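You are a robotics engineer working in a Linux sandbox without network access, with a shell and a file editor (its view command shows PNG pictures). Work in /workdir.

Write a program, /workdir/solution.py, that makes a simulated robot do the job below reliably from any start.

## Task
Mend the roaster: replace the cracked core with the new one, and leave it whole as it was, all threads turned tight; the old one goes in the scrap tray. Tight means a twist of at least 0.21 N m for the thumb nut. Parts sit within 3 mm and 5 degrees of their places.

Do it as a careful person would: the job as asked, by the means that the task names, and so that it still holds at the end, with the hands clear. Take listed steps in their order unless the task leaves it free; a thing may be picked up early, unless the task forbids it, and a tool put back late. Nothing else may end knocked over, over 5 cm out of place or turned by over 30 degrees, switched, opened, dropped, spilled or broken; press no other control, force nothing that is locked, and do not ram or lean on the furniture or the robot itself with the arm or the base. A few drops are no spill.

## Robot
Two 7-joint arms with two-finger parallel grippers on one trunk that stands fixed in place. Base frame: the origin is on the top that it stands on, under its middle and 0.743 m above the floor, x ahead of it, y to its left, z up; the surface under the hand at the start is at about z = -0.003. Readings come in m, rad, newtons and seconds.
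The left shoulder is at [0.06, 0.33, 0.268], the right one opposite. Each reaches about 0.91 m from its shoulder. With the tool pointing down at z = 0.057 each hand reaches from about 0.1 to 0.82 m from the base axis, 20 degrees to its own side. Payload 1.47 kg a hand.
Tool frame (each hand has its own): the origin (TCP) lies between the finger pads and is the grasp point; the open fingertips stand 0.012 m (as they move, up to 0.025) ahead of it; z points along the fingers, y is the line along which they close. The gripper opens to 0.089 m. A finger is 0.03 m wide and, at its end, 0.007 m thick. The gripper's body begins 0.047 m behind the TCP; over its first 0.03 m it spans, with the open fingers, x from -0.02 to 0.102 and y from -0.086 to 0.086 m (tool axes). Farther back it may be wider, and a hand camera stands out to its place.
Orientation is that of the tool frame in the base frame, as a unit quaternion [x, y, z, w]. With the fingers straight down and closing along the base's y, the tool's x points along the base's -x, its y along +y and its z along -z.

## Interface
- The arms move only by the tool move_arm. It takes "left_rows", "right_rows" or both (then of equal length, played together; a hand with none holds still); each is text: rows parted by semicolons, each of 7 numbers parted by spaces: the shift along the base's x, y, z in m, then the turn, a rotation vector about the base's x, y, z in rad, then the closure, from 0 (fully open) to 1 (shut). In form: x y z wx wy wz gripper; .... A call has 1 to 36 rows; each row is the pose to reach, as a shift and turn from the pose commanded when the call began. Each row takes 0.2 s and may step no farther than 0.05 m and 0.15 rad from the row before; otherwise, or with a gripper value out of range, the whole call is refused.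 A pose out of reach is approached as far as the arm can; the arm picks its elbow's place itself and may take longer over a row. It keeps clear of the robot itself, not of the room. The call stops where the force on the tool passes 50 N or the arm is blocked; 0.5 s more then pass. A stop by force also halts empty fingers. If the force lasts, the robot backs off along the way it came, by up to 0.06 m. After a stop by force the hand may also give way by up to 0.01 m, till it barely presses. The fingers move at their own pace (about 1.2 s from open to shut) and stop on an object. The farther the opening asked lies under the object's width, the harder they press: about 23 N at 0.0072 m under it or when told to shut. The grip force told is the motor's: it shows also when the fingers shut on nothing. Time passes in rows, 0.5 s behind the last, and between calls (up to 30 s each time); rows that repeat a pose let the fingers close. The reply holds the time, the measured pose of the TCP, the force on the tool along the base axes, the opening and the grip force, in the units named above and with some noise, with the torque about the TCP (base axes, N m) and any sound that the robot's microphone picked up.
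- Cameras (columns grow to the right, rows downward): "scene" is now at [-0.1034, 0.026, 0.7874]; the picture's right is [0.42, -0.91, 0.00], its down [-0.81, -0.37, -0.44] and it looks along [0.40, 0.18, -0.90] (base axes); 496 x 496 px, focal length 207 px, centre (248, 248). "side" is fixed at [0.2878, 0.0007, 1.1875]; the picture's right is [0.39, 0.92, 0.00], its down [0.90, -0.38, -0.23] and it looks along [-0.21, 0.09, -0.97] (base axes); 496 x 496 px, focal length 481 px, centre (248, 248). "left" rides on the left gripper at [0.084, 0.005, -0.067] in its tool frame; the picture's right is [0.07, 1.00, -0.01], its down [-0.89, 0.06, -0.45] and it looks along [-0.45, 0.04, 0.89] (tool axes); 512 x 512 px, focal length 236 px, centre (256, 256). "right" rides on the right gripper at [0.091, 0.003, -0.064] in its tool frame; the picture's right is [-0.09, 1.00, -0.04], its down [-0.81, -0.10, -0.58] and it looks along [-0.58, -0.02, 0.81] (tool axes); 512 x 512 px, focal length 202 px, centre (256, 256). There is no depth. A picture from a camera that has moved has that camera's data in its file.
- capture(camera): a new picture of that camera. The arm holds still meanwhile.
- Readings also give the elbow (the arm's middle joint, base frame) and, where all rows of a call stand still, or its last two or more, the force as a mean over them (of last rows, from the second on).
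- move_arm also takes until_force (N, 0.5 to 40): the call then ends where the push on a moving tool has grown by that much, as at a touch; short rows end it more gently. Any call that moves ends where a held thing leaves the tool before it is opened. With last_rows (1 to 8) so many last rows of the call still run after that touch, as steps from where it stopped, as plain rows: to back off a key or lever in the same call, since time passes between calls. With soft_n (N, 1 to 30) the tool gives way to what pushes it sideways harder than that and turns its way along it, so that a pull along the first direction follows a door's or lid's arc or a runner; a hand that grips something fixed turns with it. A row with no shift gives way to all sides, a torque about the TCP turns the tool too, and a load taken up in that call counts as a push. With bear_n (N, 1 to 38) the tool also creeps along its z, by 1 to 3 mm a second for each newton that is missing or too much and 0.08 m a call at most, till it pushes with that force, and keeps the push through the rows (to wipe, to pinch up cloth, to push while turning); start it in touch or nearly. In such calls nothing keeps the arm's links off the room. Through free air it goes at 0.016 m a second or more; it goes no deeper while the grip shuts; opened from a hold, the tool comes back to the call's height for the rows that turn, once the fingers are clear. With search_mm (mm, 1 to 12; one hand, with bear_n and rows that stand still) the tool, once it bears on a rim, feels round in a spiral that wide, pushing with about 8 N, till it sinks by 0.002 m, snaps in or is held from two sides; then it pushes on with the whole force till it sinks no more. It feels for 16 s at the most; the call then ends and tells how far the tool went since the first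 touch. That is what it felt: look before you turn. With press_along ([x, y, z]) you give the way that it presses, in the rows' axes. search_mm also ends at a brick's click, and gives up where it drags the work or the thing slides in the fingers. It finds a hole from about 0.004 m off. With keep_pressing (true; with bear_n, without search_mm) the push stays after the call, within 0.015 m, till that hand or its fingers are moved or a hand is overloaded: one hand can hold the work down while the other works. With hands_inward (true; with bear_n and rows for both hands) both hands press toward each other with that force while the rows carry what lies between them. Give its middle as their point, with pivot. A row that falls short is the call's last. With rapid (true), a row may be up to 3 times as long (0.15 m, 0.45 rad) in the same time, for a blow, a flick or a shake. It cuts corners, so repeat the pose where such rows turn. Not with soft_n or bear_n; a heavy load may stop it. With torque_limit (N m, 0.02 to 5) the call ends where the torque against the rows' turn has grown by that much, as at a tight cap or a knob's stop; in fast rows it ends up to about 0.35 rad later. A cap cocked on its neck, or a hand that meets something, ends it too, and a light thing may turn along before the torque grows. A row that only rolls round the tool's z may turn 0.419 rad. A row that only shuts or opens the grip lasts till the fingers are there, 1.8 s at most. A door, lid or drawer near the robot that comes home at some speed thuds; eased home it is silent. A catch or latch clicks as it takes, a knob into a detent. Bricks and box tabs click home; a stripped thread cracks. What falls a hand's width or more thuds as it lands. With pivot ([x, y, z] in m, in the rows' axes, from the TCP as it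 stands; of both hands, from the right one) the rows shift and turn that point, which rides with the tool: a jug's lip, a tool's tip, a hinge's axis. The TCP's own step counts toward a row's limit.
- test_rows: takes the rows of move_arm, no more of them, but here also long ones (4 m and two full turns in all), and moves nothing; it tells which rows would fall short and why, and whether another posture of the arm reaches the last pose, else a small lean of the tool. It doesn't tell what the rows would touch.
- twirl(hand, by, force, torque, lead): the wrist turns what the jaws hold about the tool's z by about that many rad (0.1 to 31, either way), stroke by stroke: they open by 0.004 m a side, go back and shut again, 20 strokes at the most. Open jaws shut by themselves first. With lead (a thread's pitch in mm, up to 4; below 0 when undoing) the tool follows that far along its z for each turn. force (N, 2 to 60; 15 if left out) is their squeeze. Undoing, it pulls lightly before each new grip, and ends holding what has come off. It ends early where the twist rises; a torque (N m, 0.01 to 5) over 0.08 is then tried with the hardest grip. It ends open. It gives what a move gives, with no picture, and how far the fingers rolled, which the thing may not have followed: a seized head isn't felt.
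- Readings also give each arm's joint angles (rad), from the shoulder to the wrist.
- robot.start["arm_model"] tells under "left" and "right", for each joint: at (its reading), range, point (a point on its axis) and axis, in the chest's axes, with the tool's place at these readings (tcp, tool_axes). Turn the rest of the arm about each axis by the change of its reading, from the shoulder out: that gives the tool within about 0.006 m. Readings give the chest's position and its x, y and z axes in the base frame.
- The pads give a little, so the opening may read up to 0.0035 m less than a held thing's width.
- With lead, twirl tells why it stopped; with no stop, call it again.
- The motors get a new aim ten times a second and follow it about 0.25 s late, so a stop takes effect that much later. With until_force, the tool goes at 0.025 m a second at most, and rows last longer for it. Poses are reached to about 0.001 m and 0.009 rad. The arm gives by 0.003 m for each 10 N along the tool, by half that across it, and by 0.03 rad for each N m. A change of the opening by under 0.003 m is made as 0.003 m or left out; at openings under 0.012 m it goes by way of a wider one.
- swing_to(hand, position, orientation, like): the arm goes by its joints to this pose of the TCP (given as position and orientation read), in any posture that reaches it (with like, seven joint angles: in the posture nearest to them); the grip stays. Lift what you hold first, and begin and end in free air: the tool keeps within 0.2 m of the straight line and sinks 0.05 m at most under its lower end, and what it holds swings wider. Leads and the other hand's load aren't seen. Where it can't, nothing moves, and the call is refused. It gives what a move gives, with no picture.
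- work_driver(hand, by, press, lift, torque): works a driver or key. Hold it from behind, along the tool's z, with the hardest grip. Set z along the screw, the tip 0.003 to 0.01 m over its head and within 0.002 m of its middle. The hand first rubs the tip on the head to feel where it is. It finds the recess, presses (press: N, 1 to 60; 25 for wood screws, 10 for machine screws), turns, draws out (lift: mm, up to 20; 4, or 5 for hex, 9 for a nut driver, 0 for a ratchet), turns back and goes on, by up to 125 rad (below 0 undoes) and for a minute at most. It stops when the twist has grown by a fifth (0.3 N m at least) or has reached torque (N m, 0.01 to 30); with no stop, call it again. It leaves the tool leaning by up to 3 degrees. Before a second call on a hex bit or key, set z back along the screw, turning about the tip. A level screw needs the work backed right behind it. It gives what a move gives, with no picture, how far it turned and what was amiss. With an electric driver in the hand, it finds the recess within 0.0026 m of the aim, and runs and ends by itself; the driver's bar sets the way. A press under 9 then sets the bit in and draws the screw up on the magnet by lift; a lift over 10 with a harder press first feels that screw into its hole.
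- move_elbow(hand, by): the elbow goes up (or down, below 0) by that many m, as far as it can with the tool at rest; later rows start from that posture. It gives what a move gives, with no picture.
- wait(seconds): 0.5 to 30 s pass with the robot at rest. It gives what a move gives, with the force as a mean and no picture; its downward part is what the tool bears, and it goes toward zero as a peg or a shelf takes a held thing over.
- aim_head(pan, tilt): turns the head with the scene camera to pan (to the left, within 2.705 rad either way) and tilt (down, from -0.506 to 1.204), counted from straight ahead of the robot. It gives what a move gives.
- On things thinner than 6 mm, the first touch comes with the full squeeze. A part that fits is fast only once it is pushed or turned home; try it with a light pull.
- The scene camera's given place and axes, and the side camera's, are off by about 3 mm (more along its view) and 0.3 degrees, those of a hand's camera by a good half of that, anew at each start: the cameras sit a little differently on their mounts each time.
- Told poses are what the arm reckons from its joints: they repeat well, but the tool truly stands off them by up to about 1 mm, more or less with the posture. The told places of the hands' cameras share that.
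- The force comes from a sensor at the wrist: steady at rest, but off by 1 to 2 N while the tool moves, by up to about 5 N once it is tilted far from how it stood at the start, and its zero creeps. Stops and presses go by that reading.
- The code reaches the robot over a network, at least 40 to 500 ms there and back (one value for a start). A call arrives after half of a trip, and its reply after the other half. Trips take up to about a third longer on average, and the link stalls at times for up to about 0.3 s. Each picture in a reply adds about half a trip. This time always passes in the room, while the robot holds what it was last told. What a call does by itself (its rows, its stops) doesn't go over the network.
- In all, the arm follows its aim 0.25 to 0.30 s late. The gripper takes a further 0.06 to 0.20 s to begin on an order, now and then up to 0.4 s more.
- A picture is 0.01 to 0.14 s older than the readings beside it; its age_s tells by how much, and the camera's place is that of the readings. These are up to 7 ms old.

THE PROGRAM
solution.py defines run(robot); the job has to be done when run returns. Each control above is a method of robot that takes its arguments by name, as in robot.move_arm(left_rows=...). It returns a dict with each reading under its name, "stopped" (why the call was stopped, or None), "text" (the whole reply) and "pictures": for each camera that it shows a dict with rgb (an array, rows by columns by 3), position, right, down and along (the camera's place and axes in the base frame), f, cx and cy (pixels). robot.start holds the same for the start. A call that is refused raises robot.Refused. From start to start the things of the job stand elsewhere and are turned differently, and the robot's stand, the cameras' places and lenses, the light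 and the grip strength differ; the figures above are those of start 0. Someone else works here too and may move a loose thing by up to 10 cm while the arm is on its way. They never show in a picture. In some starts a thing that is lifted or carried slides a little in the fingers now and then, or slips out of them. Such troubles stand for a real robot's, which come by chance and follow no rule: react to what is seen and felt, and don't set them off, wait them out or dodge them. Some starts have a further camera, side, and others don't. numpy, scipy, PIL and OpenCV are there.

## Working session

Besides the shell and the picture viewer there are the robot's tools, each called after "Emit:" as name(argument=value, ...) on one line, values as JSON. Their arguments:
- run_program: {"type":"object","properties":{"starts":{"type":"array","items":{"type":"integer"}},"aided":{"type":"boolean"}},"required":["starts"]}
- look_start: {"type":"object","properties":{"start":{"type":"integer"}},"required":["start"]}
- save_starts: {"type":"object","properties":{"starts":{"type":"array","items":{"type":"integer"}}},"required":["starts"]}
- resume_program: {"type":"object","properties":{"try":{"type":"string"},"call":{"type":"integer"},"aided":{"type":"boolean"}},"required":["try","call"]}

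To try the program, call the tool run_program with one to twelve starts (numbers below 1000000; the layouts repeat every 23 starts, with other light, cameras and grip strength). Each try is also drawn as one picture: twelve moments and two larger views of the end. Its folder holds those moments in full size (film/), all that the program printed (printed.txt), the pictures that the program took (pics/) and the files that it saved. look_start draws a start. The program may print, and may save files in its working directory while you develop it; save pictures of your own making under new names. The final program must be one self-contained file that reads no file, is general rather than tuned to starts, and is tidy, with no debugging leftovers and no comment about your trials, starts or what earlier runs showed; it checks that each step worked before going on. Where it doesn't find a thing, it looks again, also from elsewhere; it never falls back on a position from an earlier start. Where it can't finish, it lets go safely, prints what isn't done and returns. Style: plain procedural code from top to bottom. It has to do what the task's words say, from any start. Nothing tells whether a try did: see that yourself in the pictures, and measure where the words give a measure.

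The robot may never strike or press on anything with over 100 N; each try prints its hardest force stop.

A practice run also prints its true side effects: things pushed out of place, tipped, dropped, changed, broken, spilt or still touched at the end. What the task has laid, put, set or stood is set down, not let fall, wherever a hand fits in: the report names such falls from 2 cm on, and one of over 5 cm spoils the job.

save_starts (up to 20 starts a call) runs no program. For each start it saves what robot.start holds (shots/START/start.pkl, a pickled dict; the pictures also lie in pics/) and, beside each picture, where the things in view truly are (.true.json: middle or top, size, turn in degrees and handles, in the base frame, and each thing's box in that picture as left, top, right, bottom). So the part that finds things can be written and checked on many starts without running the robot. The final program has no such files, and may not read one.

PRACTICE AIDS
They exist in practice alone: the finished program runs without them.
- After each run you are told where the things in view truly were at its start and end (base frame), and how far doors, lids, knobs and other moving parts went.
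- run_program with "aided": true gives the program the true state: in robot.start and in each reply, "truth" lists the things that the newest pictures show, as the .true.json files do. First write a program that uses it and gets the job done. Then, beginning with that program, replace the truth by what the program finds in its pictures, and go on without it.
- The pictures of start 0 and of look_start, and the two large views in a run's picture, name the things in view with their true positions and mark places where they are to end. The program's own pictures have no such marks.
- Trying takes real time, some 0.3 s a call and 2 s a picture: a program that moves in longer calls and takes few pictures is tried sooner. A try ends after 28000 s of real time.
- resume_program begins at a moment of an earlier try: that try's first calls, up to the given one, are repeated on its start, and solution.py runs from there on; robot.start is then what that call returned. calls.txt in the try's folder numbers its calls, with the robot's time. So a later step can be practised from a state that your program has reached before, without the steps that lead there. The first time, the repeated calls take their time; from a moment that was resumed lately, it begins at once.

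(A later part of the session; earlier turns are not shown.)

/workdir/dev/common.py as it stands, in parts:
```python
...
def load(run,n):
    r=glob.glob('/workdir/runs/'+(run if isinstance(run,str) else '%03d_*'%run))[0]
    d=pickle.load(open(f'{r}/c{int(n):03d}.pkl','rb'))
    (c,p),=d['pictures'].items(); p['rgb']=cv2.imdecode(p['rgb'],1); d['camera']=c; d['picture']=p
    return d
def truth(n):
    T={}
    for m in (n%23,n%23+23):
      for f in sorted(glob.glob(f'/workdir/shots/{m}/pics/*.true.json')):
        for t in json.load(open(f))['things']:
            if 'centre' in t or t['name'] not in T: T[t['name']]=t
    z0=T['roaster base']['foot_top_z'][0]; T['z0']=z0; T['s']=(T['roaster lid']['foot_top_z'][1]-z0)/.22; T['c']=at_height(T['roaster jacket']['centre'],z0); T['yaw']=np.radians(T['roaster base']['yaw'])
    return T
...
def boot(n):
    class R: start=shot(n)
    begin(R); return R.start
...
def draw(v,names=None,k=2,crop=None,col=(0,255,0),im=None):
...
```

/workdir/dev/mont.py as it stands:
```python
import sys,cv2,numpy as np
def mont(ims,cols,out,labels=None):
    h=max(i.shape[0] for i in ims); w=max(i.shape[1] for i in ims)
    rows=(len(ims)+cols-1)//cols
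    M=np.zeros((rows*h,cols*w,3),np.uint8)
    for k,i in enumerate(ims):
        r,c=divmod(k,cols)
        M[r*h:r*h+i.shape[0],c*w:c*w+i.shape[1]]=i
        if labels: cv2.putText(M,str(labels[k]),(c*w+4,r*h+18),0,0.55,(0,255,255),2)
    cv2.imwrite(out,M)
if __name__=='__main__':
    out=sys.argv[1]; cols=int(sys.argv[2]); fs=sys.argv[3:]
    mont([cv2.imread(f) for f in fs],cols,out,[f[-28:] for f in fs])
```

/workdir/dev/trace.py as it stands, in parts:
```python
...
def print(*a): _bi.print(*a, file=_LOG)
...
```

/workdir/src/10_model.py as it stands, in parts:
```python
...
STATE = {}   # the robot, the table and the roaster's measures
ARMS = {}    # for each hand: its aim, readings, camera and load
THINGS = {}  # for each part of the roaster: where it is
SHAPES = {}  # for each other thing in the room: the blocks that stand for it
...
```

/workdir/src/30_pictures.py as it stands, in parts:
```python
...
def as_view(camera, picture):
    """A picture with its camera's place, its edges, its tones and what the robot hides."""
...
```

```bash
cd /workdir && cat dev/trace.py dev/build.sh dev/log.sh dev/ed.py dev/show.py dev/common.py; ls runs | tail -12
```

```text
# ---- development tracing
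import pickle as _pk, time as _tm, builtins as _bi, traceback as _tb
_LOG = open('log.txt', 'w', buffering=1)
def print(*a): _bi.print(*a, file=_LOG)
_N = [0, _tm.process_time(), 0]
def _fmt(v, p=4): return np.array2string(np.array(v), precision=p, suppress_small=True, max_line_width=300, separator=',').replace(' ', '')
_plain_call = call
def _state(): return dict(STATE={k: v for k, v in STATE.items() if k != 'robot'}, ARMS=ARMS, THINGS=THINGS, SHAPES=SHAPES)
def call(control, **a):
    cpu = _tm.process_time() - _N[1]
    try: r = _plain_call(control, **a)
    except Setback as e:
        print('#  REFUSED', e); raise
    finally: _N[1] = _tm.process_time()
    _N[0] += 1; _N[2] = r.get('t') or _N[2]
    h = a.get('hand') or a.get('camera') or ('left' if 'left_rows' in a else 'right')
    ex = {k: v for k, v in r.items() if not k.startswith(('left_', 'right_', 'chest', 'head ', 'left joints', 'right joints', 'stopped', 'stops so', 'hardest')) and k not in ('text', 'pictures', 'truth', 't', 'taken')}
    op = {k: v for k, v in a.items() if k not in ('hand', 'camera', 'left_rows', 'right_rows', 'position', 'orientation', 'like')}
    s = f"#{_N[0]} {_N[2]} {control[:5]} {h[0]}" + (f" cpu{cpu:.1f}" if cpu > 2 else '')
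    if h in ARMS and control != 'capture':
        A = ARMS[h]
        s += f" {_fmt(A['position'])} y{bearing(A['tool'][:,0]):.2f} F{_fmt(A['force'],1)} Mz{A['moment'][2]} g{A['gap']}/{A['squeeze']:.0f}"
        if 'like' in a: s += f" q{_fmt(A['joints'],2)} dq{np.abs(A['joints']-a['like']).max():.2f}"
    st = r['stopped'] or ''
    print(s, ' '.join(f'{k[:5]}={v}' for k, v in op.items()), 'TOUCH' if 'as much as' in st else 'TORQUE' if 'torque grew' in st else st, ex or '')
    if r.get('pictures'):
        d = {k: v for k, v in r.items() if k != 'text'}
        d['pictures'] = {c: {k: (cv2.imencode('.png', v)[1] if k == 'rgb' else v) for k, v in p.items()} for c, p in r['pictures'].items()}
        d.update(ARMS=ARMS, THINGS=THINGS, SHAPES=SHAPES, scale=STATE['scale'], table=STATE['table'])
        _pk.dump(d, open('c%03d.pkl' % _N[0], 'wb'))
        if 'truth' in r: STATE['truth'] = r['truth']
    return r
_TN = {'base': 'roaster base', 'jacket': 'roaster jacket', 'yoke': 'clamp yoke', 'lid': 'roaster lid', 'first nut': 'thumb nut', 'second nut': 'thumb nut'}
def _err(name):
    ts = [t for t in STATE.get('truth', []) if t['name'] == _TN.get(name, name) and 'centre' in t]
    if not ts or name not in THINGS: return ''
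    p = pose_of(name)[0]; t = min(ts, key=lambda t: apart(t['centre'], p))
    if name == 'base': return f"true {t['centre'][:2]} {t['yaw']} z{(p[2]-t['foot_top_z'][0])*1000:.1f}"
    return f"err{_fmt((p - at_height(t['centre'], t['foot_top_z'][0])) * 1000, 1)} tilt {t['tilt']}/{np.degrees(np.arccos(min(1,pose_of(name)[1][2,2]))):.1f}"
_plain_fit, _plain_find, _deep = fit, find, [0]
def fit(names, views, *a, **k):
    p = pose_of(names[0])[0]; sh = _plain_fit(names, views, *a, **k)
    if not _deep[0]: print(f"   fit {names[0]}{'+' * (len(names) > 1)} {THINGS[names[0]]['where']} {sh:.2f} d{_fmt((pose_of(names[0])[0] - p) * 1000, 1)}", _err(names[0]))
    return sh
def find(names, views, *a, **k):
    _deep[0] += 1
    try: r = _plain_find(names, views, *a, **k)
    finally: _deep[0] -= 1
    print(f"   find {names[0]} {r}", _fmt(pose_of(names[0])[0]) if r else '', _err(names[0]))
    return r
_plain_travel = travel
def travel(plan):
    print('  plan', plan['hand'], plan.get('where'), f"room {plan['room']:.3f}", *(['lean %.2f stroke %.1f' % (np.arccos(min(1, -plan['hold'][1][2, 2])), plan['stroke']), _fmt(plan['spot'], 3)] if 'hold' in plan else []))
    return _plain_travel(plan)
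_plain_step = do_step
def do_step(name, goal):
    k = STEPS.index((name, goal)); _pk.dump(_state(), open('step%02d.pkl' % k, 'wb'))
    print(f"== STEP {k} {name} {goal} after call {_N[0]} t {_N[2]} scale {STATE['scale']:.4f} table {STATE['table']:.4f}")
    if k >= _STOP: raise SystemExit
    return _plain_step(name, goal)
_plain_run = run
def run(robot):
    try:
        if _RESUME:
            d = _pk.load(open(_RESUME[0] + '/step%02d.pkl' % _RESUME[1], 'rb')); _N[0] = _RESUME[2]
            for k in d: globals()[k].update(d[k])
            STATE['robot'] = robot
            for step in STEPS[_RESUME[1]:]: do_step(*step)
        else: _plain_run(robot)
        print('== END t', _N[2])
    except SystemExit: pass
    except Exception: print('== CRASH', _tb.format_exc())
#!/bin/bash
# build.sh [stop step] [resume dir] [resume step] ; extra code from $EXTRA
cd /workdir
R=None
if [ -n "$2" ]; then N=$(grep "== STEP $3 " runs/$2/log.txt | sed 's/.*after call \([0-9]*\).*/\1/'); R="('/workdir/runs/$2', $3, $N)"; echo resume call $N; fi
( cat src/*.py dev/trace.py $EXTRA; echo "_STOP, _RESUME = ${1:-99}, $R" ) > solution.py
python3 -m pyflakes solution.py 2>/dev/null | grep -v redefinition; python3 -m py_compile solution.py
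#!/bin/bash
# log.sh RUN START [from step] [to step] [width]
awk -v a=${3:--1} -v b=${4:-99} 'BEGIN{k=-1} /^== STEP/{k=$3} k>=a&&k<=b' /workdir/runs/$(printf %03d $1)_start$2/log.txt | grep -v ' captu ' | sed 's/ move_//; s/ *$//; s/hand out of reach, approached as far as the arm can/OOR/' | cut -c1-${5:-170}
def sub(f,*pairs):
    p='/workdir/src/'+f if '/' not in f else f
    import glob; p=glob.glob(p+'*')[0]; s=open(p).read()
    for a,b in zip(pairs[::2],pairs[1::2]):
        assert s.count(a)>=1,(f,a[:70]); s=s.replace(a,b)
    open(p,'w').write(s)
def put(text,after=None):
    """replace (or add after a function) top-level functions by name"""
    import re,glob
    for body in re.split(r'\n\n\n(?=def )',text.strip('\n')):
        name=re.match(r'def (\w+)',body)[1]
        for key,keep in ((name,False),(after,True)):
            hit=[(p,m) for p in glob.glob('/workdir/src/*.py') for m in [re.search(r'^def %s\(.*?(?=\n\n\n\S|\n*\Z)'%key,open(p).read(),re.S|re.M)] if m]
            if hit:
                p,m=hit[0]; s=m.string; open(p,'w').write(s[:m.start()]+(m[0]+'\n\n\n')*keep+body+s[m.end():]); break
        else: raise KeyError(name)
        after=name
def drop(name):
    import re,glob
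    for p in glob.glob('/workdir/src/*.py'):
        s=open(p).read(); t=re.sub(r'\n\n\ndef %s\(.*?(?=\n\n\n\S|\n*\Z)'%name,'',s,count=1,flags=re.S)
        if t!=s: open(p,'w').write(t); return
    raise KeyError(name)
import sys,pickle,cv2,glob,numpy as np
sys.path.insert(0,'/workdir/dev')
from mont import mont
run=glob.glob('/workdir/runs/%03d_*'%int(sys.argv[1]))[0]; cols=int(sys.argv[2]); ims=[];lab=[]
ns=sys.argv[3:] or [f[-7:-4] for f in sorted(glob.glob(run+'/c*.pkl'))]
for n in ns:
    d=pickle.load(open(f'{run}/c{int(n):03d}.pkl','rb'))
    for c,p in d['pictures'].items():
        im=cv2.imdecode(p['rgb'],1)[...,::-1]
        if cols>3: im=cv2.resize(im,(1560//cols,)*2,interpolation=cv2.INTER_AREA)
        ims.append(im); lab.append(f'{n} {c}')
mont(ims,cols,'/workdir/pics/m.png',lab)
import sys,glob,pickle,json,time
sys.path.insert(0,'/workdir/dev')
from mont import mont
for f in sorted(glob.glob('/workdir/src/*.py')): exec(compile(open(f).read(),f,'exec'))
np.set_printoptions(precision=4,suppress=True,linewidth=200)
def fake(d):
    STATE.update(table=-0.005,dice=np.random.default_rng(0))
    for h in SIDE:
        ARMS[h]=dict(shoulder=np.array([.06,.33*SIDE[h],.268]),joints=np.array(d[h+'_joint angles']),gap=d[h+'_finger_gap'],load=np.zeros((0,4)),eye=np.array([.087,0,-.066]),range=np.array([[-3.054, -2.024, -3.054, -0.052, -3.054, -1.658, -3.054],[3.054, 2.059, 3.054, 3.159, 3.054, 3.106, 3.054]]))
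def poly(im,view,P,col=(0,255,0),k=1,closed=True,th=1):
    uv=project(view,np.array(P)); 
    cv2.polylines(im,[np.round(((uv+.5)*k-.5)*16).astype(np.int32)],closed,col,th,cv2.LINE_AA,4)
def load(run,n):
    r=glob.glob('/workdir/runs/'+(run if isinstance(run,str) else '%03d_*'%run))[0]
    d=pickle.load(open(f'{r}/c{int(n):03d}.pkl','rb'))
    (c,p),=d['pictures'].items(); p['rgb']=cv2.imdecode(p['rgb'],1); d['camera']=c; d['picture']=p
    return d
def truth(n):
    T={}
    for m in (n%23,n%23+23):
      for f in sorted(glob.glob(f'/workdir/shots/{m}/pics/*.true.json')):
        for t in json.load(open(f))['things']:
            if 'centre' in t or t['name'] not in T: T[t['name']]=t
    z0=T['roaster base']['foot_top_z'][0]; T['z0']=z0; T['s']=(T['roaster lid']['foot_top_z'][1]-z0)/.22; T['c']=at_height(T['roaster jacket']['centre'],z0); T['yaw']=np.radians(T['roaster base']['yaw'])
    return T
def shot(n): return pickle.load(open(f'/workdir/shots/{n}/start.pkl','rb'))
def boot(n):
    class R: start=shot(n)
    begin(R); return R.start
def oldview(run,n):
    """view from an early run (no saved arm state)"""
    r=glob.glob('/workdir/runs/'+(run if isinstance(run,str) else '%03d_*'%run))[0]
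    st=int(r.split('start')[-1]); d=load(run,n); h=d['camera']; p=d['picture']; S=shot(st); p0=S['pictures'][h]
    A=lambda p:np.array([p[k] for k in('right','down','along')]).T
    t0=Rotation.from_quat(S[h+'_orientation']).as_matrix(); tool=Rotation.from_matrix(A(p)@A(p0).T@t0).as_matrix(); eye=(p0['position']-np.array(S[h+'_position']))@t0
    gap=.0887; q=np.array(S[h+'_joint angles'])
    import re
    for l in open((glob.glob(r+'/log.txt')+[r+'/printed.txt'])[0]):
        m=re.match(r'#(\d+) \S+ \S+ '+h+r'.* g([\d.]+)/',l)
        if m and int(m[1])<n:
            gap=float(m[2]); mq=re.search(r' q\[(.*?)\]',l)
            if mq: q=np.array(eval('['+mq[1]+']'))
    ARMS[h].update(tool=tool,position=p['position']-tool@eye,gap=gap); ARMS[h]['joints']=solve_joints(h,q,ARMS[h]['position'],tool,30)[0][0]
    v=as_view(h,p); v['truth']=d['truth']; return v
def whole(T,names=None):
    STATE['scale']=T['s']; STATE['table']=T['z0']; ax=about(UP*T['yaw'])
    for n in names or list(PARTS)[:-1]: set_pose(n,T['c']+T['s']*ax@PARTS[n][1],ax,'seated')
def draw(v,names=None,k=2,crop=None,col=(0,255,0),im=None):
    if im is None:
        im=np.clip(v['smooth'],0,255).astype(np.uint8)[...,::-1].copy()
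        m=np.isnan(v['tones'][...,0]).astype(np.uint8); im[(m-cv2.erode(m,np.ones((3,3))))>0]=(255,0,255)
        im=cv2.resize(im,None,fx=k,fy=k,interpolation=cv2.INTER_CUBIC)
    P=[project(v,outline(n,v)[:,:3]) for n in (list(THINGS) if names is None else names)]
    P=(np.vstack(P)+.5)*k-.5 if P else np.zeros((0,2))
    for p in P: cv2.circle(im,tuple(np.round(p*16).astype(int).tolist()),20,col,-1,cv2.LINE_AA,4)
    if crop and len(P):
        c=np.clip((P.min(0)+P.max(0))/2,crop/2,im.shape[0]-crop/2).astype(int); im=im[c[1]-crop//2:c[1]+crop//2,c[0]-crop//2:c[0]+crop//2]
    return im
TN={'base':'roaster base','cracked core':'cracked core','new core':'new core','jacket':'roaster jacket','yoke':'clamp yoke','lid':'roaster lid'}
def from_truth(tr,T):
    THINGS.clear(); nuts=['first nut','second nut']
    for t in tr:
        n=[k for k in TN if TN[k]==t['name']] or ([nuts.pop(0)] if t['name']=='thumb nut' else [])
        if n and 'centre' in t:
            p=at_height(t['centre'],t['foot_top_z'][0]) if n[0]!='base' else T['c']
            set_pose(n[0],p,about(UP*np.radians(t['yaw'])),'seated')
def residuals(name,v):
    K=kind_of(name); out=[]; E,W=K['edges'],K['walls']
    for e,w in [([e],[]) for e in E]+[([np.zeros((0,6))],[w]) for w in W]:
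        K['edges'],K['walls']=e,w
        try: R=outline(name,v)
        except Exception: R=[]
        K['edges'],K['walls']=E,W
        if len(R)<3: out.append((np.nan,np.nan)); continue
        u=project(v,R[:,:3]); n=project(v,R[:,:3]+1e-3*R[:,3:])-u; n=n[:,::-1]*[1,-1]/np.linalg.norm(n,axis=1,keepdims=True)
        n*=np.sign(((u-u.mean(0))*n).sum(1))[:,None] if w else -1
        o,f=nearest_edges(v,u,n,3); mm=((R[:,:3]-v['position'])@v['axes'][:,2])/v['f']*1000
        out.append((np.median((o*mm)[f]) if f.any() else np.nan,f.mean()))
    return np.array(out)
014_start9
015_start1
015_start17
017_start3
018_start0
018_start1
018_start13
018_start17
018_start2
018_start21
018_start3
018_start7
```

```bash
cd /workdir && for s in 0 2 3 7 13 17 21 1; do echo "=== $s"; grep -n "CRASH" -B7 runs/018_start$s/log.txt | grep -v captu | cut -c1-190; tail -2 runs/018_start$s/log.txt | cut -c1-200; done
```

```text
=== 0
309-#227 418.2 move_ l [0.0651,-0.1788,0.1194] y1.18 F[-0.6,0.3,-2.4] Mz0.0 g0.0589/22 until=3.0 TOUCH 
310-#228 419.8 move_ l [0.0651,-0.1789,0.1193] y1.18 F[-0.7,0.3,-0.4] Mz0.0 g0.0883/0   
311-#229 421.5 move_ l [0.065,-0.1783,0.1844] y1.18 F[-0.2,0.5,0.4] Mz-0.01 g0.0883/0   
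313-   fit cracked core loose 0.71 d[0.1,-0.2,2.3] err[-0.,-0.2,0.3] tilt 0/0.0
314-== STEP 6 new core seated after call 230 t 421.5 scale 0.9992 table -0.0022
315-  plan left loose room 0.025 lean 0.00 stroke 0.0 [0.095,0.562,-0.001]
316:== CRASH Traceback (most recent call last):
<run_path>.Setback: the left arm finds no clear route

=== 2
208-   fit yoke seated 0.88 d[0.,-0.,0.] err[-0.3,-0.9,0.6] tilt 0/0.0
209-#155 285.9 move_ l [0.1917,-0.2017,0.1999] y1.80 F[0.3,-0.3,-0.1] Mz0.01 g0.0436/0   
210-#156 288.0 move_ l [0.1917,-0.2017,0.1766] y1.80 F[0.,0.,0.1] Mz0.0 g0.0436/0 until=3.0  
211-#157 289.6 move_ l [0.1916,-0.2018,0.1768] y1.80 F[0.,-0.,0.2] Mz0.0 g0.0248/28   
212-#158 292.2 move_ l [0.1913,-0.202,0.202] y1.80 F[0.2,0.,-0.7] Mz-0.01 g0.0248/28 until=9.0  
213-#159 293.4 move_ l [0.1911,-0.2018,0.237] y1.80 F[0.1,-0.1,-0.7] Mz0.01 g0.0248/28   
214-  plan left aside room 0.008 lean 0.00 stroke -0.0 [0.24,0.215,-0.003]
215:== CRASH Traceback (most recent call last):
<run_path>.Setback: the left arm finds no clear route

=== 3
116-#88 161.6 move_ l [0.2252,-0.1947,0.2697] y1.36 F[-0.6,0.3,-0.5] Mz-0.01 g0.027/28   
117-  plan left aside room 0.025 lean 0.00 stroke -5.2 [0.31,0.035,-0.003]
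118-#89 163.8 swing l [0.3099,0.0358,0.1141] y1.56 F[-0.2,0.1,-0.5] Mz-0.01 g0.027/28 q[1.17,-0.1,-0.3,2.51,-0.05,0.72,2.47] dq0.06   
120-   fit first nut left 0.97 d[0.,-0.,-0.] err[0.1,-0.9,0.5] tilt 0/0.3
121-#91 165.7 move_ l [0.3095,0.0357,0.064] y1.56 F[-0.3,0.2,-0.5] Mz-0.01 g0.027/28   
122-#92 168.1 move_ l [0.3102,0.0354,0.0384] y1.56 F[-0.1,0.4,0.5] Mz-0.02 g0.0/22 until=3.0 TOUCH 
123:== CRASH Traceback (most recent call last):
<run_path>.Setback: the first nut has left the left hand

=== 7
357-   find cracked core False  
358-  plan left None room 0.025
359-#257 453.9 swing l [0.2204,0.4203,0.3002] y3.14 F[0.1,-0.3,0.2] Mz0.0 g0.0888/0 q[-1.23,-1.19,0.36,2.57,0.34,1.72,2.11] dq0.01   
360-#258 455.6 swing l [0.2697,0.1945,0.2603] y1.57 F[0.1,-0.1,0.1] Mz0.01 g0.0888/0 q[-0.5,-1.17,0.68,2.56,0.62,1.64,1.43] dq0.03   
362-   find cracked core False  
363:== CRASH Traceback (most recent call last):
<run_path>.Setback: the cracked core is nowhere to be seen

=== 13
453-  plan left seated room 0.025 lean 0.05 stroke -0.0 [0.177,-0.164,0.166]
454-#332 581.4 swing r [0.3201,-0.359,0.3673] y0.35 F[-0.2,0.2,0.2] Mz0.0 g0.0888/0 q[1.6,-1.35,-0.6,2.14,-0.73,2.16,0.64] dq0.32   
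455-#333 582.9 swing l [0.1933,-0.1029,0.2912] y-1.87 F[0.3,0.6,-0.3] Mz-0.02 g0.0271/21 q[0.64,-0.14,0.58,2.,0.11,1.23,-0.69] dq0.08   
456-#334 584.9 swing l [0.1966,-0.1004,0.2522] y-1.87 F[0.,0.1,-0.9] Mz0.0 g0.0271/21 q[0.64,-0.13,0.58,2.1,0.11,1.11,-0.69] dq0.07   
458-   fit yoke left 0.28 d[0.,0.,0.] err[-0.8,-2.8,10.8] tilt 19/0.1
459-   fit yoke left 0.43 d[0.,0.,0.] err[-0.8,-2.8,10.8] tilt 19/0.1
460:== CRASH Traceback (most recent call last):
<run_path>.Setback: the yoke sits askew in the fingers

=== 17
467-   fit cracked core seated 0.76 d[0.1,-0.1,0.] err[-0.7,0.4,-0.2] tilt 0/0.0
468-#367 604.4 move_ r [0.1133,-0.1576,0.175] y-1.04 F[-0.3,-0.1,0.1] Mz-0.01 g0.0888/0   
469-#368 607.4 move_ r [0.1134,-0.1577,0.1329] y-1.04 F[-0.1,0.2,0.2] Mz-0.01 g0.0888/0 until=3.0  
470-#369 609.8 move_ r [0.1134,-0.1575,0.1331] y-1.04 F[-0.1,0.2,0.3] Mz0.0 g0.0563/28   
471-#370 611.6 move_ r [0.1136,-0.1574,0.1468] y-1.04 F[-0.1,-0.3,-1.5] Mz-0.02 g0.0563/27 until=9.0  
472-#371 614.0 move_ r [0.1136,-0.1575,0.3015] y-1.04 F[-0.2,-0.1,-2.3] Mz-0.01 g0.0563/28   
473-  plan right tray room 0.025 lean 0.00 stroke -0.0 [0.026,-0.562,-0.001]
474:== CRASH Traceback (most recent call last):
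<run_path>.Setback: the right arm finds no clear route

=== 21
111-   fit first nut seated 0.78 d[-0.,-0.2,0.4] err[0.,-0.3,-1.] tilt 0/0.0
112-#81 127.8 move_ l [0.1053,-0.0875,0.1926] y2.23 F[0.2,-0.3,0.5] Mz-0.01 g0.0244/22   
113-#82 131.0 move_ l [0.1052,-0.0872,0.1935] y1.19 F[-0.3,-0.3,0.6] Mz0.0 g0.0244/22   
114-#83 132.3 move_ l [0.1049,-0.0873,0.1953] y1.18 F[0.1,-0.1,0.] Mz0.0 g0.0244/22   
115-#84 133.9 move_ l [0.1048,-0.0878,0.2103] y1.18 F[0.4,-0.2,-0.2] Mz0.0 g0.0244/22 until=9.0  
116-#85 135.2 move_ l [0.1048,-0.0869,0.2565] y1.18 F[0.2,-0.2,0.5] Mz0.0 g0.0/11  stopped in row 3 (left hand): the held thing left the tool; the commanded pose is now the measured one 
117:== CRASH Traceback (most recent call last):
<run_path>.Setback: the left arm was stopped in row 3 (left hand): the held thing left the tool; the commanded pose is now the measured one

=== 1
19-   fit base+ seated 0.73 d[2.1,1.4,-2.9] true [0.039, 0.17] 88.0 z-0.0
20-   fit base+ seated 0.74 d[0.,-0.,-0.3] true [0.039, 0.17] 88.0 z-0.3
21-   find new core True [0.0647,0.1745,-0.0083] err[-26.3,407.5,-0.3] tilt 0/0.0
22-  plan left None room 0.005
23-#15 32.0 swing r [0.2922,0.036,0.2734] y1.47 F[0.,0.1,-0.1] Mz-0.01 g0.0888/0 q[-0.84,0.4,2.01,2.05,-0.38,1.29,-0.16] dq0.04   
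24-#16 34.6 swing l [-0.2851,0.1081,0.457] y-0.35 F[-0.2,-0.1,0.] Mz-0.01 g0.0888/0 q[2.23,-0.15,0.29,1.53,0.05,1.75,2.19] dq0.08   
25-#17 36.2 swing l [-0.4057,-0.0069,0.308] y-0.37 F[2.,-0.3,-0.9] Mz0.0 g0.0888/0 q[2.58,0.37,-0.11,1.33,0.1,1.47,2.09] dq0.17  stopped (left hand): the force on the tool passed its limit a
26:== CRASH Traceback (most recent call last):
<run_path>.Setback: the left arm was stopped (left hand): the force on the tool passed its limit at 136 N (the readings are from after the stop); the commanded pose is now the measured one
```

```bash
cd /workdir && dev/log.sh 18 1 | head -30; python3 - <<'E'
exec(open('dev/common.py').read())
T=truth(1)
for k,v in T.items():
    if isinstance(v,dict): print(k,{a:b for a,b in v.items() if a in('centre','size','yaw','foot_top_z','top')})
d=pickle.load(open('runs/018_start1/c014.pkl','rb')) if glob.glob('runs/018_start1/c014.pkl') else None
print(glob.glob('runs/018_start1/c*.pkl'))
print(np.array(d['SHAPES']['table']),np.array(d['SHAPES']['walls']))
E
```

```text
#1 1.6 aim_h r [0.3272,-0.3301,0.3576] y3.14 F[0.1,-0.1,0.] Mz0.0 g0.0888/0 pan=0.0 tilt=1.2
   find base True [0.0323,0.1686,-0.0051] true [0.039, 0.17] 88.0 z2.9
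   find new core False
   find new core False
  plan right None room 0.025
#3 9.5 swing l cpu5.7 [0.2678,0.1803,0.4504] y2.34 F[0.1,0.1,-0.2] Mz-0.01 g0.0888/0 q[-0.06,-0.71,0.35,1.94,0.24,1.87,2.62] dq0.03
#4 11.5 swing l [0.038,0.0773,0.4531] y1.54 F[-0.2,-0.3,0.] Mz-0.01 g0.0888/0 q[0.83,-0.75,0.4,1.92,0.28,1.91,2.77] dq0.06
#5 13.8 swing l [-0.1845,0.2601,0.4672] y0.49 F[-0.2,-0.1,-0.2] Mz-0.02 g0.0888/0 q[1.4,-0.96,0.54,1.82,0.53,2.14,2.52] dq0.06
#6 15.3 swing l [-0.2983,0.5132,0.3407] y-0.46 F[-0.4,0.1,-0.2] Mz0.0 g0.0888/0 q[1.96,-0.94,1.01,1.91,0.77,1.78,2.45] dq0.02
#7 16.7 swing r [0.3268,-0.3308,0.4874] y-3.14 F[-0.2,0.,-0.1] Mz0.0 g0.0888/0 q[-0.92,-0.67,0.45,1.76,0.3,1.98,2.71] dq0.00
#8 19.4 swing r [0.3405,-0.0199,0.4709] y-0.60 F[0.,0.,-0.1] Mz0.0 g0.0888/0 q[-1.14,-0.56,1.44,1.16,0.33,2.1,1.04] dq0.02
#9 22.1 swing r [0.0969,0.1417,0.5301] y1.97 F[-0.1,0.,-0.1] Mz-0.02 g0.0888/0 q[-1.29,-0.47,2.28,0.56,0.44,2.22,-0.65] dq0.15
#10 24.6 swing r [0.1413,0.1736,0.4281] y1.84 F[-0.2,0.,-0.1] Mz0.0 g0.0888/0 q[-1.05,-0.26,2.25,1.24,0.26,1.73,-0.59] dq0.16
#11 27.0 swing r [0.0982,0.1417,0.2697] y1.97 F[-0.1,0.1,0.2] Mz0.0 g0.0888/0 q[-0.87,0.02,2.36,1.94,-0.02,1.22,-0.46] dq0.17
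#13 28.6 r [0.0054,0.1027,0.27] y1.96 F[0.2,-0.2,-0.1] Mz-0.01 g0.0888/0
   fit base+ seated 0.73 d[2.1,1.4,-2.9] true [0.039, 0.17] 88.0 z-0.0
   fit base+ seated 0.74 d[0.,-0.,-0.3] true [0.039, 0.17] 88.0 z-0.3
   find new core True [0.0647,0.1745,-0.0083] err[-26.3,407.5,-0.3] tilt 0/0.0
  plan left None room 0.005
#15 32.0 swing r [0.2922,0.036,0.2734] y1.47 F[0.,0.1,-0.1] Mz-0.01 g0.0888/0 q[-0.84,0.4,2.01,2.05,-0.38,1.29,-0.16] dq0.04
#16 34.6 swing l [-0.2851,0.1081,0.457] y-0.35 F[-0.2,-0.1,0.] Mz-0.01 g0.0888/0 q[2.23,-0.15,0.29,1.53,0.05,1.75,2.19] dq0.08
#17 36.2 swing l [-0.4057,-0.0069,0.308] y-0.37 F[2.,-0.3,-0.9] Mz0.0 g0.0888/0 q[2.58,0.37,-0.11,1.33,0.1,1.47,2.09] dq0.17  stopped (left hand): the force on the tool p
== CRASH Traceback (most recent call last):
  File "solution.py", line 1753, in run
    else: _plain_run(robot)
          ~~~~~~~~~~^^^^^^^
  File "solution.py", line 1680, in run
    survey(robot)
    ~~~~~~^^^^^^^
  File "solution.py", line 1244, in survey
roaster base {'centre': [0.039, 0.17, 0.079], 'size': [0.161, 0.172, 0.172], 'yaw': 88.0, 'foot_top_z': [-0.008, 0.165]}
new core {'centre': [0.091, -0.233, 0.051], 'size': [0.056, 0.056, 0.117], 'yaw': 100.0, 'foot_top_z': [-0.008, 0.11]}
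roaster jacket {'centre': [0.034, 0.17, 0.097], 'size': [0.112, 0.112, 0.154], 'yaw': 88.0, 'foot_top_z': [0.021, 0.174]}
clamp yoke {'centre': [0.034, 0.17, 0.149], 'size': [0.167, 0.082, 0.01], 'yaw': 88.0, 'foot_top_z': [0.144, 0.154]}
roaster lid {'centre': [0.034, 0.17, 0.184], 'size': [0.058, 0.058, 0.035], 'yaw': 88.0, 'foot_top_z': [0.167, 0.201]}
thumb nut {'centre': [0.036, 0.239, 0.162], 'size': [0.025, 0.025, 0.015], 'yaw': 88.0, 'foot_top_z': [0.154, 0.169]}
scrap tray {'top': [0.032, 0.492, -0.003], 'size': [0.148, 0.15], 'yaw': 96.0}
['runs/018_start1/c002.pkl', 'runs/018_start1/c012.pkl', 'runs/018_start1/c014.pkl']
[[-0.1072  0.1037  3.0631  0.3575  0.59    0.3    -1.     -0.005 ]] [[-0.982   0.1726  3.0631  0.5     2.      0.     -1.      2.    ]
 [-0.1978 -1.0477  3.0631  2.      0.5     0.     -1.      2.    ]]
```

View /workdir/runs/018_start1/film.png

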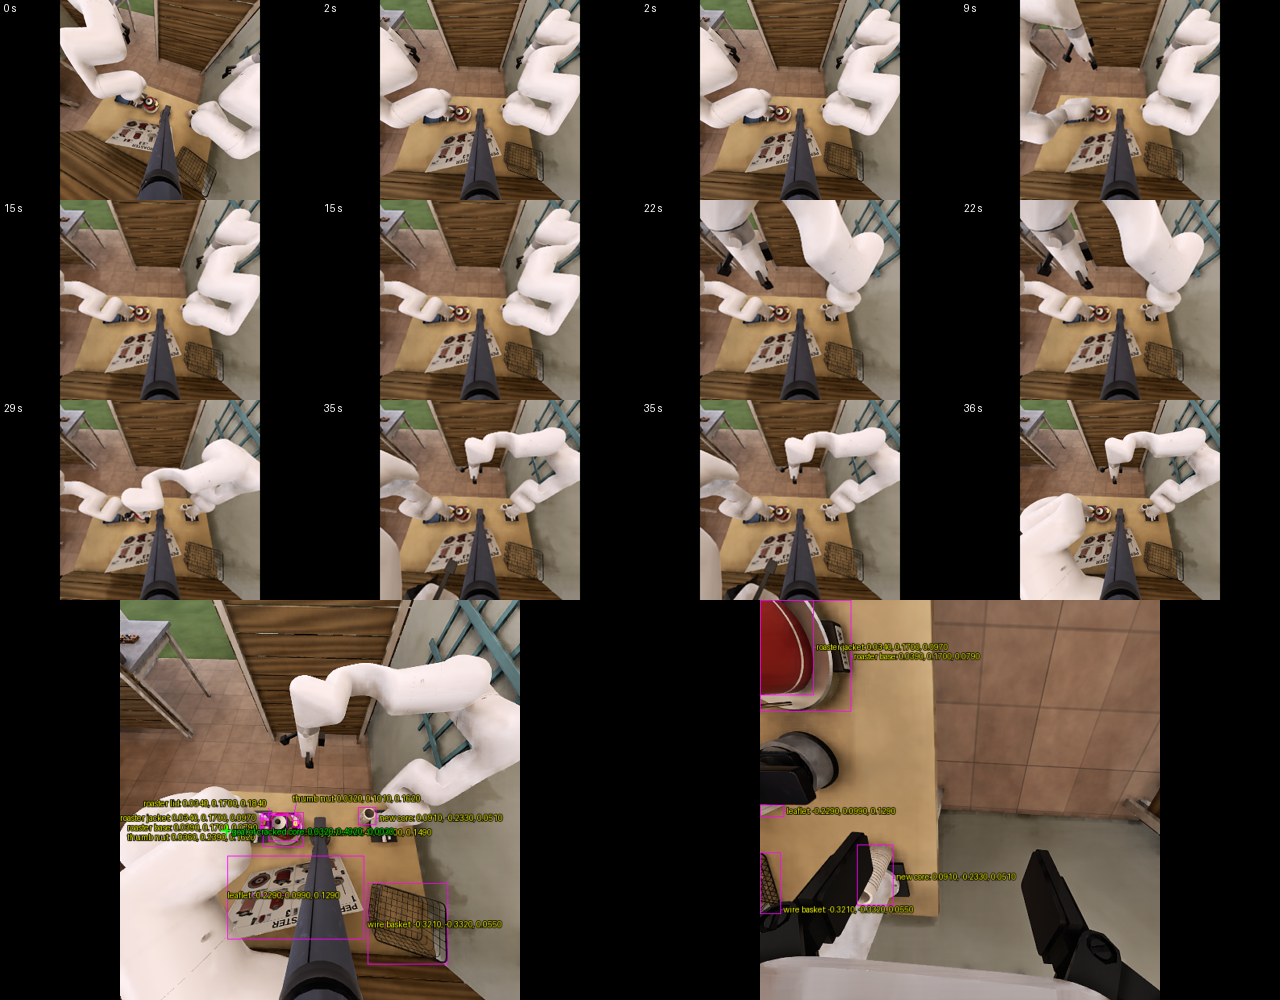

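```bash
cd /workdir && ls runs/018_start7 | grep -v pkl; dev/log.sh 18 7 5 5 150 | head -42; echo; dev/log.sh 18 13 8 8 150 | head -24
```

```text
calls.txt
film
film.png
log.txt
pics
printed.txt
solution.py
== STEP 5 cracked core tray after call 192 t 341.4 scale 1.0961 table -0.0071
#193 343.7 l [0.2748,0.1382,0.0841] y1.57 F[-0.2,-0.1,0.2] Mz0.0 g0.0884/0
  plan left seated room 0.025 lean 0.00 stroke 0.0 [0.196,-0.111,0.025]
#194 345.9 swing l [0.1957,-0.1119,0.3403] y1.07 F[0.1,-0.4,-0.3] Mz0.0 g0.0884/0 q[0.43,-0.09,0.8,1.78,0.06,1.41,2.29] dq0.02
   fit base+ seated 0.85 d[-0.2,-0.4,0.3] true [0.19, -0.113] -72.0 z-0.3
   fit cracked core seated 0.87 d[0.1,-0.1,0.] err[-0.6,-0.7,0.6] tilt 0/0.0
#196 348.0 l [0.1951,-0.1114,0.1945] y1.07 F[-0.3,0.,0.4] Mz0.01 g0.0884/0
   fit base+ seated 0.79 d[0.1,0.,-0.2] true [0.19, -0.113] -72.0 z-0.5
   fit cracked core seated 0.82 d[0.1,0.1,0.] err[-0.3,-0.6,0.4] tilt 0/0.0
#198 349.7 l [0.196,-0.1115,0.1944] y1.07 F[-0.2,-0.1,0.3] Mz0.01 g0.0884/0
#199 352.8 l [0.1957,-0.1119,0.1487] y1.07 F[0.,-0.2,0.3] Mz0.0 g0.0884/0 until=3.0
#200 355.0 l [0.1957,-0.1119,0.1487] y1.07 F[0.1,0.,0.4] Mz0.02 g0.0649/28
#201 356.8 l [0.1962,-0.1116,0.1625] y1.07 F[-0.1,0.2,-3.7] Mz0.0 g0.0649/28 until=9.0
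#202 359.4 l [0.1958,-0.1114,0.3404] y1.07 F[-0.1,-0.1,-3.5] Mz0.0 g0.0649/28
  plan left tray room 0.007 lean 0.00 stroke -0.0 [0.493,-0.096,-0.001]
#203 362.1 swing l [0.4574,-0.0772,0.4411] y0.40 F[-0.3,-0.3,-3.6] Mz0.01 g0.0649/28 q[0.69,0.68,0.4,0.44,-0.28,2.05,1.28] dq0.09
#204 363.6 swing l [0.4923,-0.0958,0.342] y0.39 F[-1.2,-0.2,-3.] Mz0.01 g0.0649/28 q[0.57,0.55,0.35,0.99,-0.18,1.64,1.25] dq0.05
#205 365.1 swing l [0.493,-0.0954,0.212] y0.39 F[0.,-0.5,-3.9] Mz0.0 g0.0649/28 q[0.56,0.5,0.29,1.44,-0.15,1.22,1.26] dq0.01
   fit cracked core left 0.18 d[0.,0.,0.] err[19.9,8.6,7.7] tilt 32/0.3
   fit cracked core left 0.28 d[0.,0.,0.] err[19.9,8.6,7.7] tilt 32/0.3
  plan left None room 0.025
#207 366.8 swing l [0.4923,-0.0958,0.251] y0.39 F[0.1,0.1,-3.4] Mz0.01 g0.0649/28 q[0.56,0.48,0.29,1.34,-0.14,1.33,1.25] dq0.00
#208 369.5 swing l [0.4774,-0.068,0.2612] y1.96 F[-2.7,-0.5,-1.4] Mz-0.13 g0.0649/28 q[0.7,0.36,0.07,1.48,-0.01,1.31,2.72] dq0.01
  plan left midway room 0.025 lean 0.00 stroke -0.0 [0.14,0.095,-0.007]
#210 372.2 swing l [0.2566,0.0022,0.3592] y0.85 F[-0.1,-0.3,-3.3] Mz0.01 g0.0649/28 q[0.45,-0.41,0.39,2.04,0.31,1.45,1.62] dq0.01
#211 374.4 swing l [0.1397,0.0954,0.2464] y0.00 F[-0.3,-0.1,-3.4] Mz0.01 g0.0649/28 q[0.24,-1.14,0.68,2.6,0.61,1.58,0.56] dq0.03
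#212 375.6 swing l [0.1395,0.095,0.2062] y0.00 F[0.,-0.1,-3.2] Mz0.01 g0.0649/27 q[0.24,-1.17,0.76,2.7,0.7,1.5,0.54] dq0.01
   fit cracked core left 0.20 d[0.,0.,0.] err[23.7,-0.7,5.9] tilt 36/0.3
   fit cracked core left 0.31 d[0.,0.,0.] err[23.7,-0.7,5.9] tilt 36/0.3
#214 377.2 l [0.1399,0.0954,0.1558] y0.00 F[0.,-0.3,-3.5] Mz0.0 g0.0649/28
#215 379.8 l [0.14,0.0953,0.1212] y0.00 F[-0.2,0.2,-3.4] Mz0.01 g0.0649/28 until=3.0
#216 382.0 l [0.1397,0.0955,0.1141] y0.00 F[-0.1,0.1,-2.7] Mz0.0 g0.0649/28 until=3.0 TOUCH
#217 383.2 l [0.1397,0.0955,0.1141] y0.00 F[-0.2,-0.2,-2.5] Mz0.0 g0.0649/28 until=3.0 TOUCH
#218 384.6 l [0.1397,0.0954,0.114] y0.00 F[-0.2,-0.1,-0.3] Mz0.0 g0.0888/0
#219 386.2 l [0.1398,0.0951,0.1793] y0.00 F[-0.2,0.,0.3] Mz0.0 g0.0888/0
   fit cracked core loose 0.17 d[0.,0.,0.] err[-28.4,6.8,12.9] tilt 82/0.0
   find cracked core False  err[-28.4,6.8,12.9] tilt 82/0.0
  plan left None room 0.025
#221 389.0 swing l [0.1664,0.0737,0.2602] y-0.79 F[0.2,-0.2,0.3] Mz0.0 g0.0888/0 q[0.35,-0.9,0.61,2.52,0.47,1.43,-0.1] dq0.03
   find cracked core False
  plan left None room 0.025
#223 391.6 swing l [0.161,-0.0339,0.2599] y-1.18 F[-0.2,-0.2,0.3] Mz0.0 g0.0888/0 q[0.32,-0.52,0.83,2.26,0.39,1.27,-0.22] dq0.01

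== STEP 8 yoke seated after call 311 t 541.2 scale 1.0638 table -0.0057
  plan left loose room 0.025 lean 0.00 stroke 0.0 [0.27,0.195,-0.006]
#312 544.0 swing r [0.344,-0.3816,0.3856] y0.28 F[0.,-0.1,0.5] Mz-0.01 g0.0888/0 q[1.68,-1.35,-0.61,2.01,-0.8,2.24,0.67] dq0.44
#313 546.7 swing l [0.2144,-0.0147,0.4086] y1.45 F[0.2,0.2,0.1] Mz-0.01 g0.0437/0 q[1.99,-0.4,-0.63,1.82,-0.23,1.64,2.83] dq0.13
#314 548.6 swing l [0.1489,-0.0125,0.205] y0.66 F[0.1,0.2,0.2] Mz-0.01 g0.0437/0 q[1.61,-0.38,-0.27,2.48,-0.12,1.04,2.08] dq0.06
#315 551.6 swing l [0.2692,0.1292,0.1113] y1.57 F[0.2,0.3,0.2] Mz-0.01 g0.0437/0 q[0.58,-0.44,0.2,2.82,0.12,0.76,2.24] dq0.02
   fit yoke loose 0.95 d[0.1,0.1,0.1] err[-0.3,0.7,-0.4] tilt 0/0.0
#317 553.4 l [0.2688,0.1292,0.0447] y1.57 F[-0.2,0.5,0.1] Mz0.0 g0.0437/0
   fit yoke loose 0.94 d[-0.,-0.,-0.1] err[-0.3,0.7,-0.5] tilt 0/0.0
#319 555.1 l [0.2689,0.1292,0.0449] y1.57 F[0.2,0.5,0.1] Mz0.0 g0.0439/0
#320 557.1 l [0.2696,0.1295,0.0209] y1.57 F[0.1,0.2,0.5] Mz-0.01 g0.0437/0 until=3.0
#321 558.8 l [0.2695,0.1292,0.021] y1.57 F[0.2,0.4,0.5] Mz-0.01 g0.0271/21
#322 560.6 l [0.2692,0.1297,0.1112] y1.57 F[0.4,0.3,-0.7] Mz-0.01 g0.0271/21
  plan left seated room 0.025 lean 0.00 stroke -0.0 [0.177,-0.164,0.165]
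#323 562.7 swing l [0.2688,0.13,0.3714] y1.57 F[0.2,0.3,-0.8] Mz-0.01 g0.0271/20 q[0.53,-0.63,0.15,2.18,0.09,1.59,2.22] dq0.01
#324 567.0 swing l [0.1959,-0.1021,0.3318] y-1.87 F[0.5,0.5,-0.6] Mz-0.02 g0.0271/20 q[0.65,-0.11,0.58,1.85,0.06,1.38,-0.65] dq0.05
#325 568.3 swing l [0.1963,-0.1014,0.251] y-1.87 F[0.2,0.3,-1.1] Mz-0.01 g0.0271/21 q[0.65,-0.09,0.59,2.06,0.05,1.16,-0.64] dq0.04
   fit yoke left 0.90 d[0.2,0.3,-2.9] err[-0.5,1.3,4.5] tilt 3/2.7
   fit base+ seated 0.00 d[0.,0.,0.] true [0.172, -0.162] -107.0 z0.1
   find base False  true [0.172, -0.162] -107.0 z0.1
  plan right None room 0.025
#327 571.0 swing l [0.1974,-0.1013,0.3313] y-1.87 F[0.3,0.1,-0.8] Mz-0.01 g0.0271/21 q[0.65,-0.11,0.58,1.85,0.06,1.38,-0.65] dq0.00
#328 573.4 swing l [0.4644,0.1214,0.4405] y-1.12 F[0.1,0.4,-0.7] Mz-0.01 g0.0271/21 q[0.27,-0.01,0.2,1.43,0.01,1.71,-0.64] dq0.17
#329 575.2 swing r [0.201,-0.1387,0.2598] y0.78 F[0.1,0.,0.2] Mz0.0 g0.0888/0 q[2.02,-1.22,-0.66,2.58,-0.62,1.68,0.9] dq0.01
```

```bash
cd /workdir && cat >> dev/common.py <<'E'
def revive(run,start,n,step=None):
    """restore the program's state at capture n of a run; gives the view"""
    r='%03d_start%d'%(run,start); boot(start if start<46 else start%23)
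    ss=[int(l.split()[2]) for l in open(f'/workdir/runs/{r}/log.txt') if l.startswith('== STEP') and int(l.split('after call ')[1].split()[0])<=n]
    if ss or step is not None:
        d=pickle.load(open(f'/workdir/runs/{r}/step%02d.pkl'%(ss[-1] if step is None else step),'rb'))
        for k in d: globals()[k].update(d[k])
    if step is not None: return
    d=load(r,n); THINGS.clear(); THINGS.update(d['THINGS']); ARMS.update(d['ARMS']); SHAPES.update(d['SHAPES']); STATE.update(scale=d['scale'],table=d['table'])
    v=as_view(d['camera'],d['picture']); v['truth']=d.get('truth'); return v
E
cat > dev/views.py <<'E'
# views.py COLS run:start:call ...
exec(open('/workdir/dev/common.py').read())
cols=int(sys.argv[1]); ims=[];lab=[]
for a in sys.argv[2:]:
    r,s,n=map(int,a.split(':')); v=revive(r,s,n); im=draw(v,k=2)
    ims.append(cv2.resize(im,(min(1560//cols,780),)*2,interpolation=cv2.INTER_AREA)); lab.append(a)
mont(ims,cols,'/workdir/pics/m.png',lab)
E
python3 dev/views.py 3 18:13:326 18:13:335 18:7:206 18:7:213 18:7:220 18:1:14; python3 - <<'E'
exec(open('/workdir/dev/common.py').read())
print(truth(7)['scrap tray'])
E
```

```text
{'name': 'scrap tray', 'top': [0.184, -0.518, -0.003], 'size': [0.135, 0.162], 'yaw': -71.0}
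```

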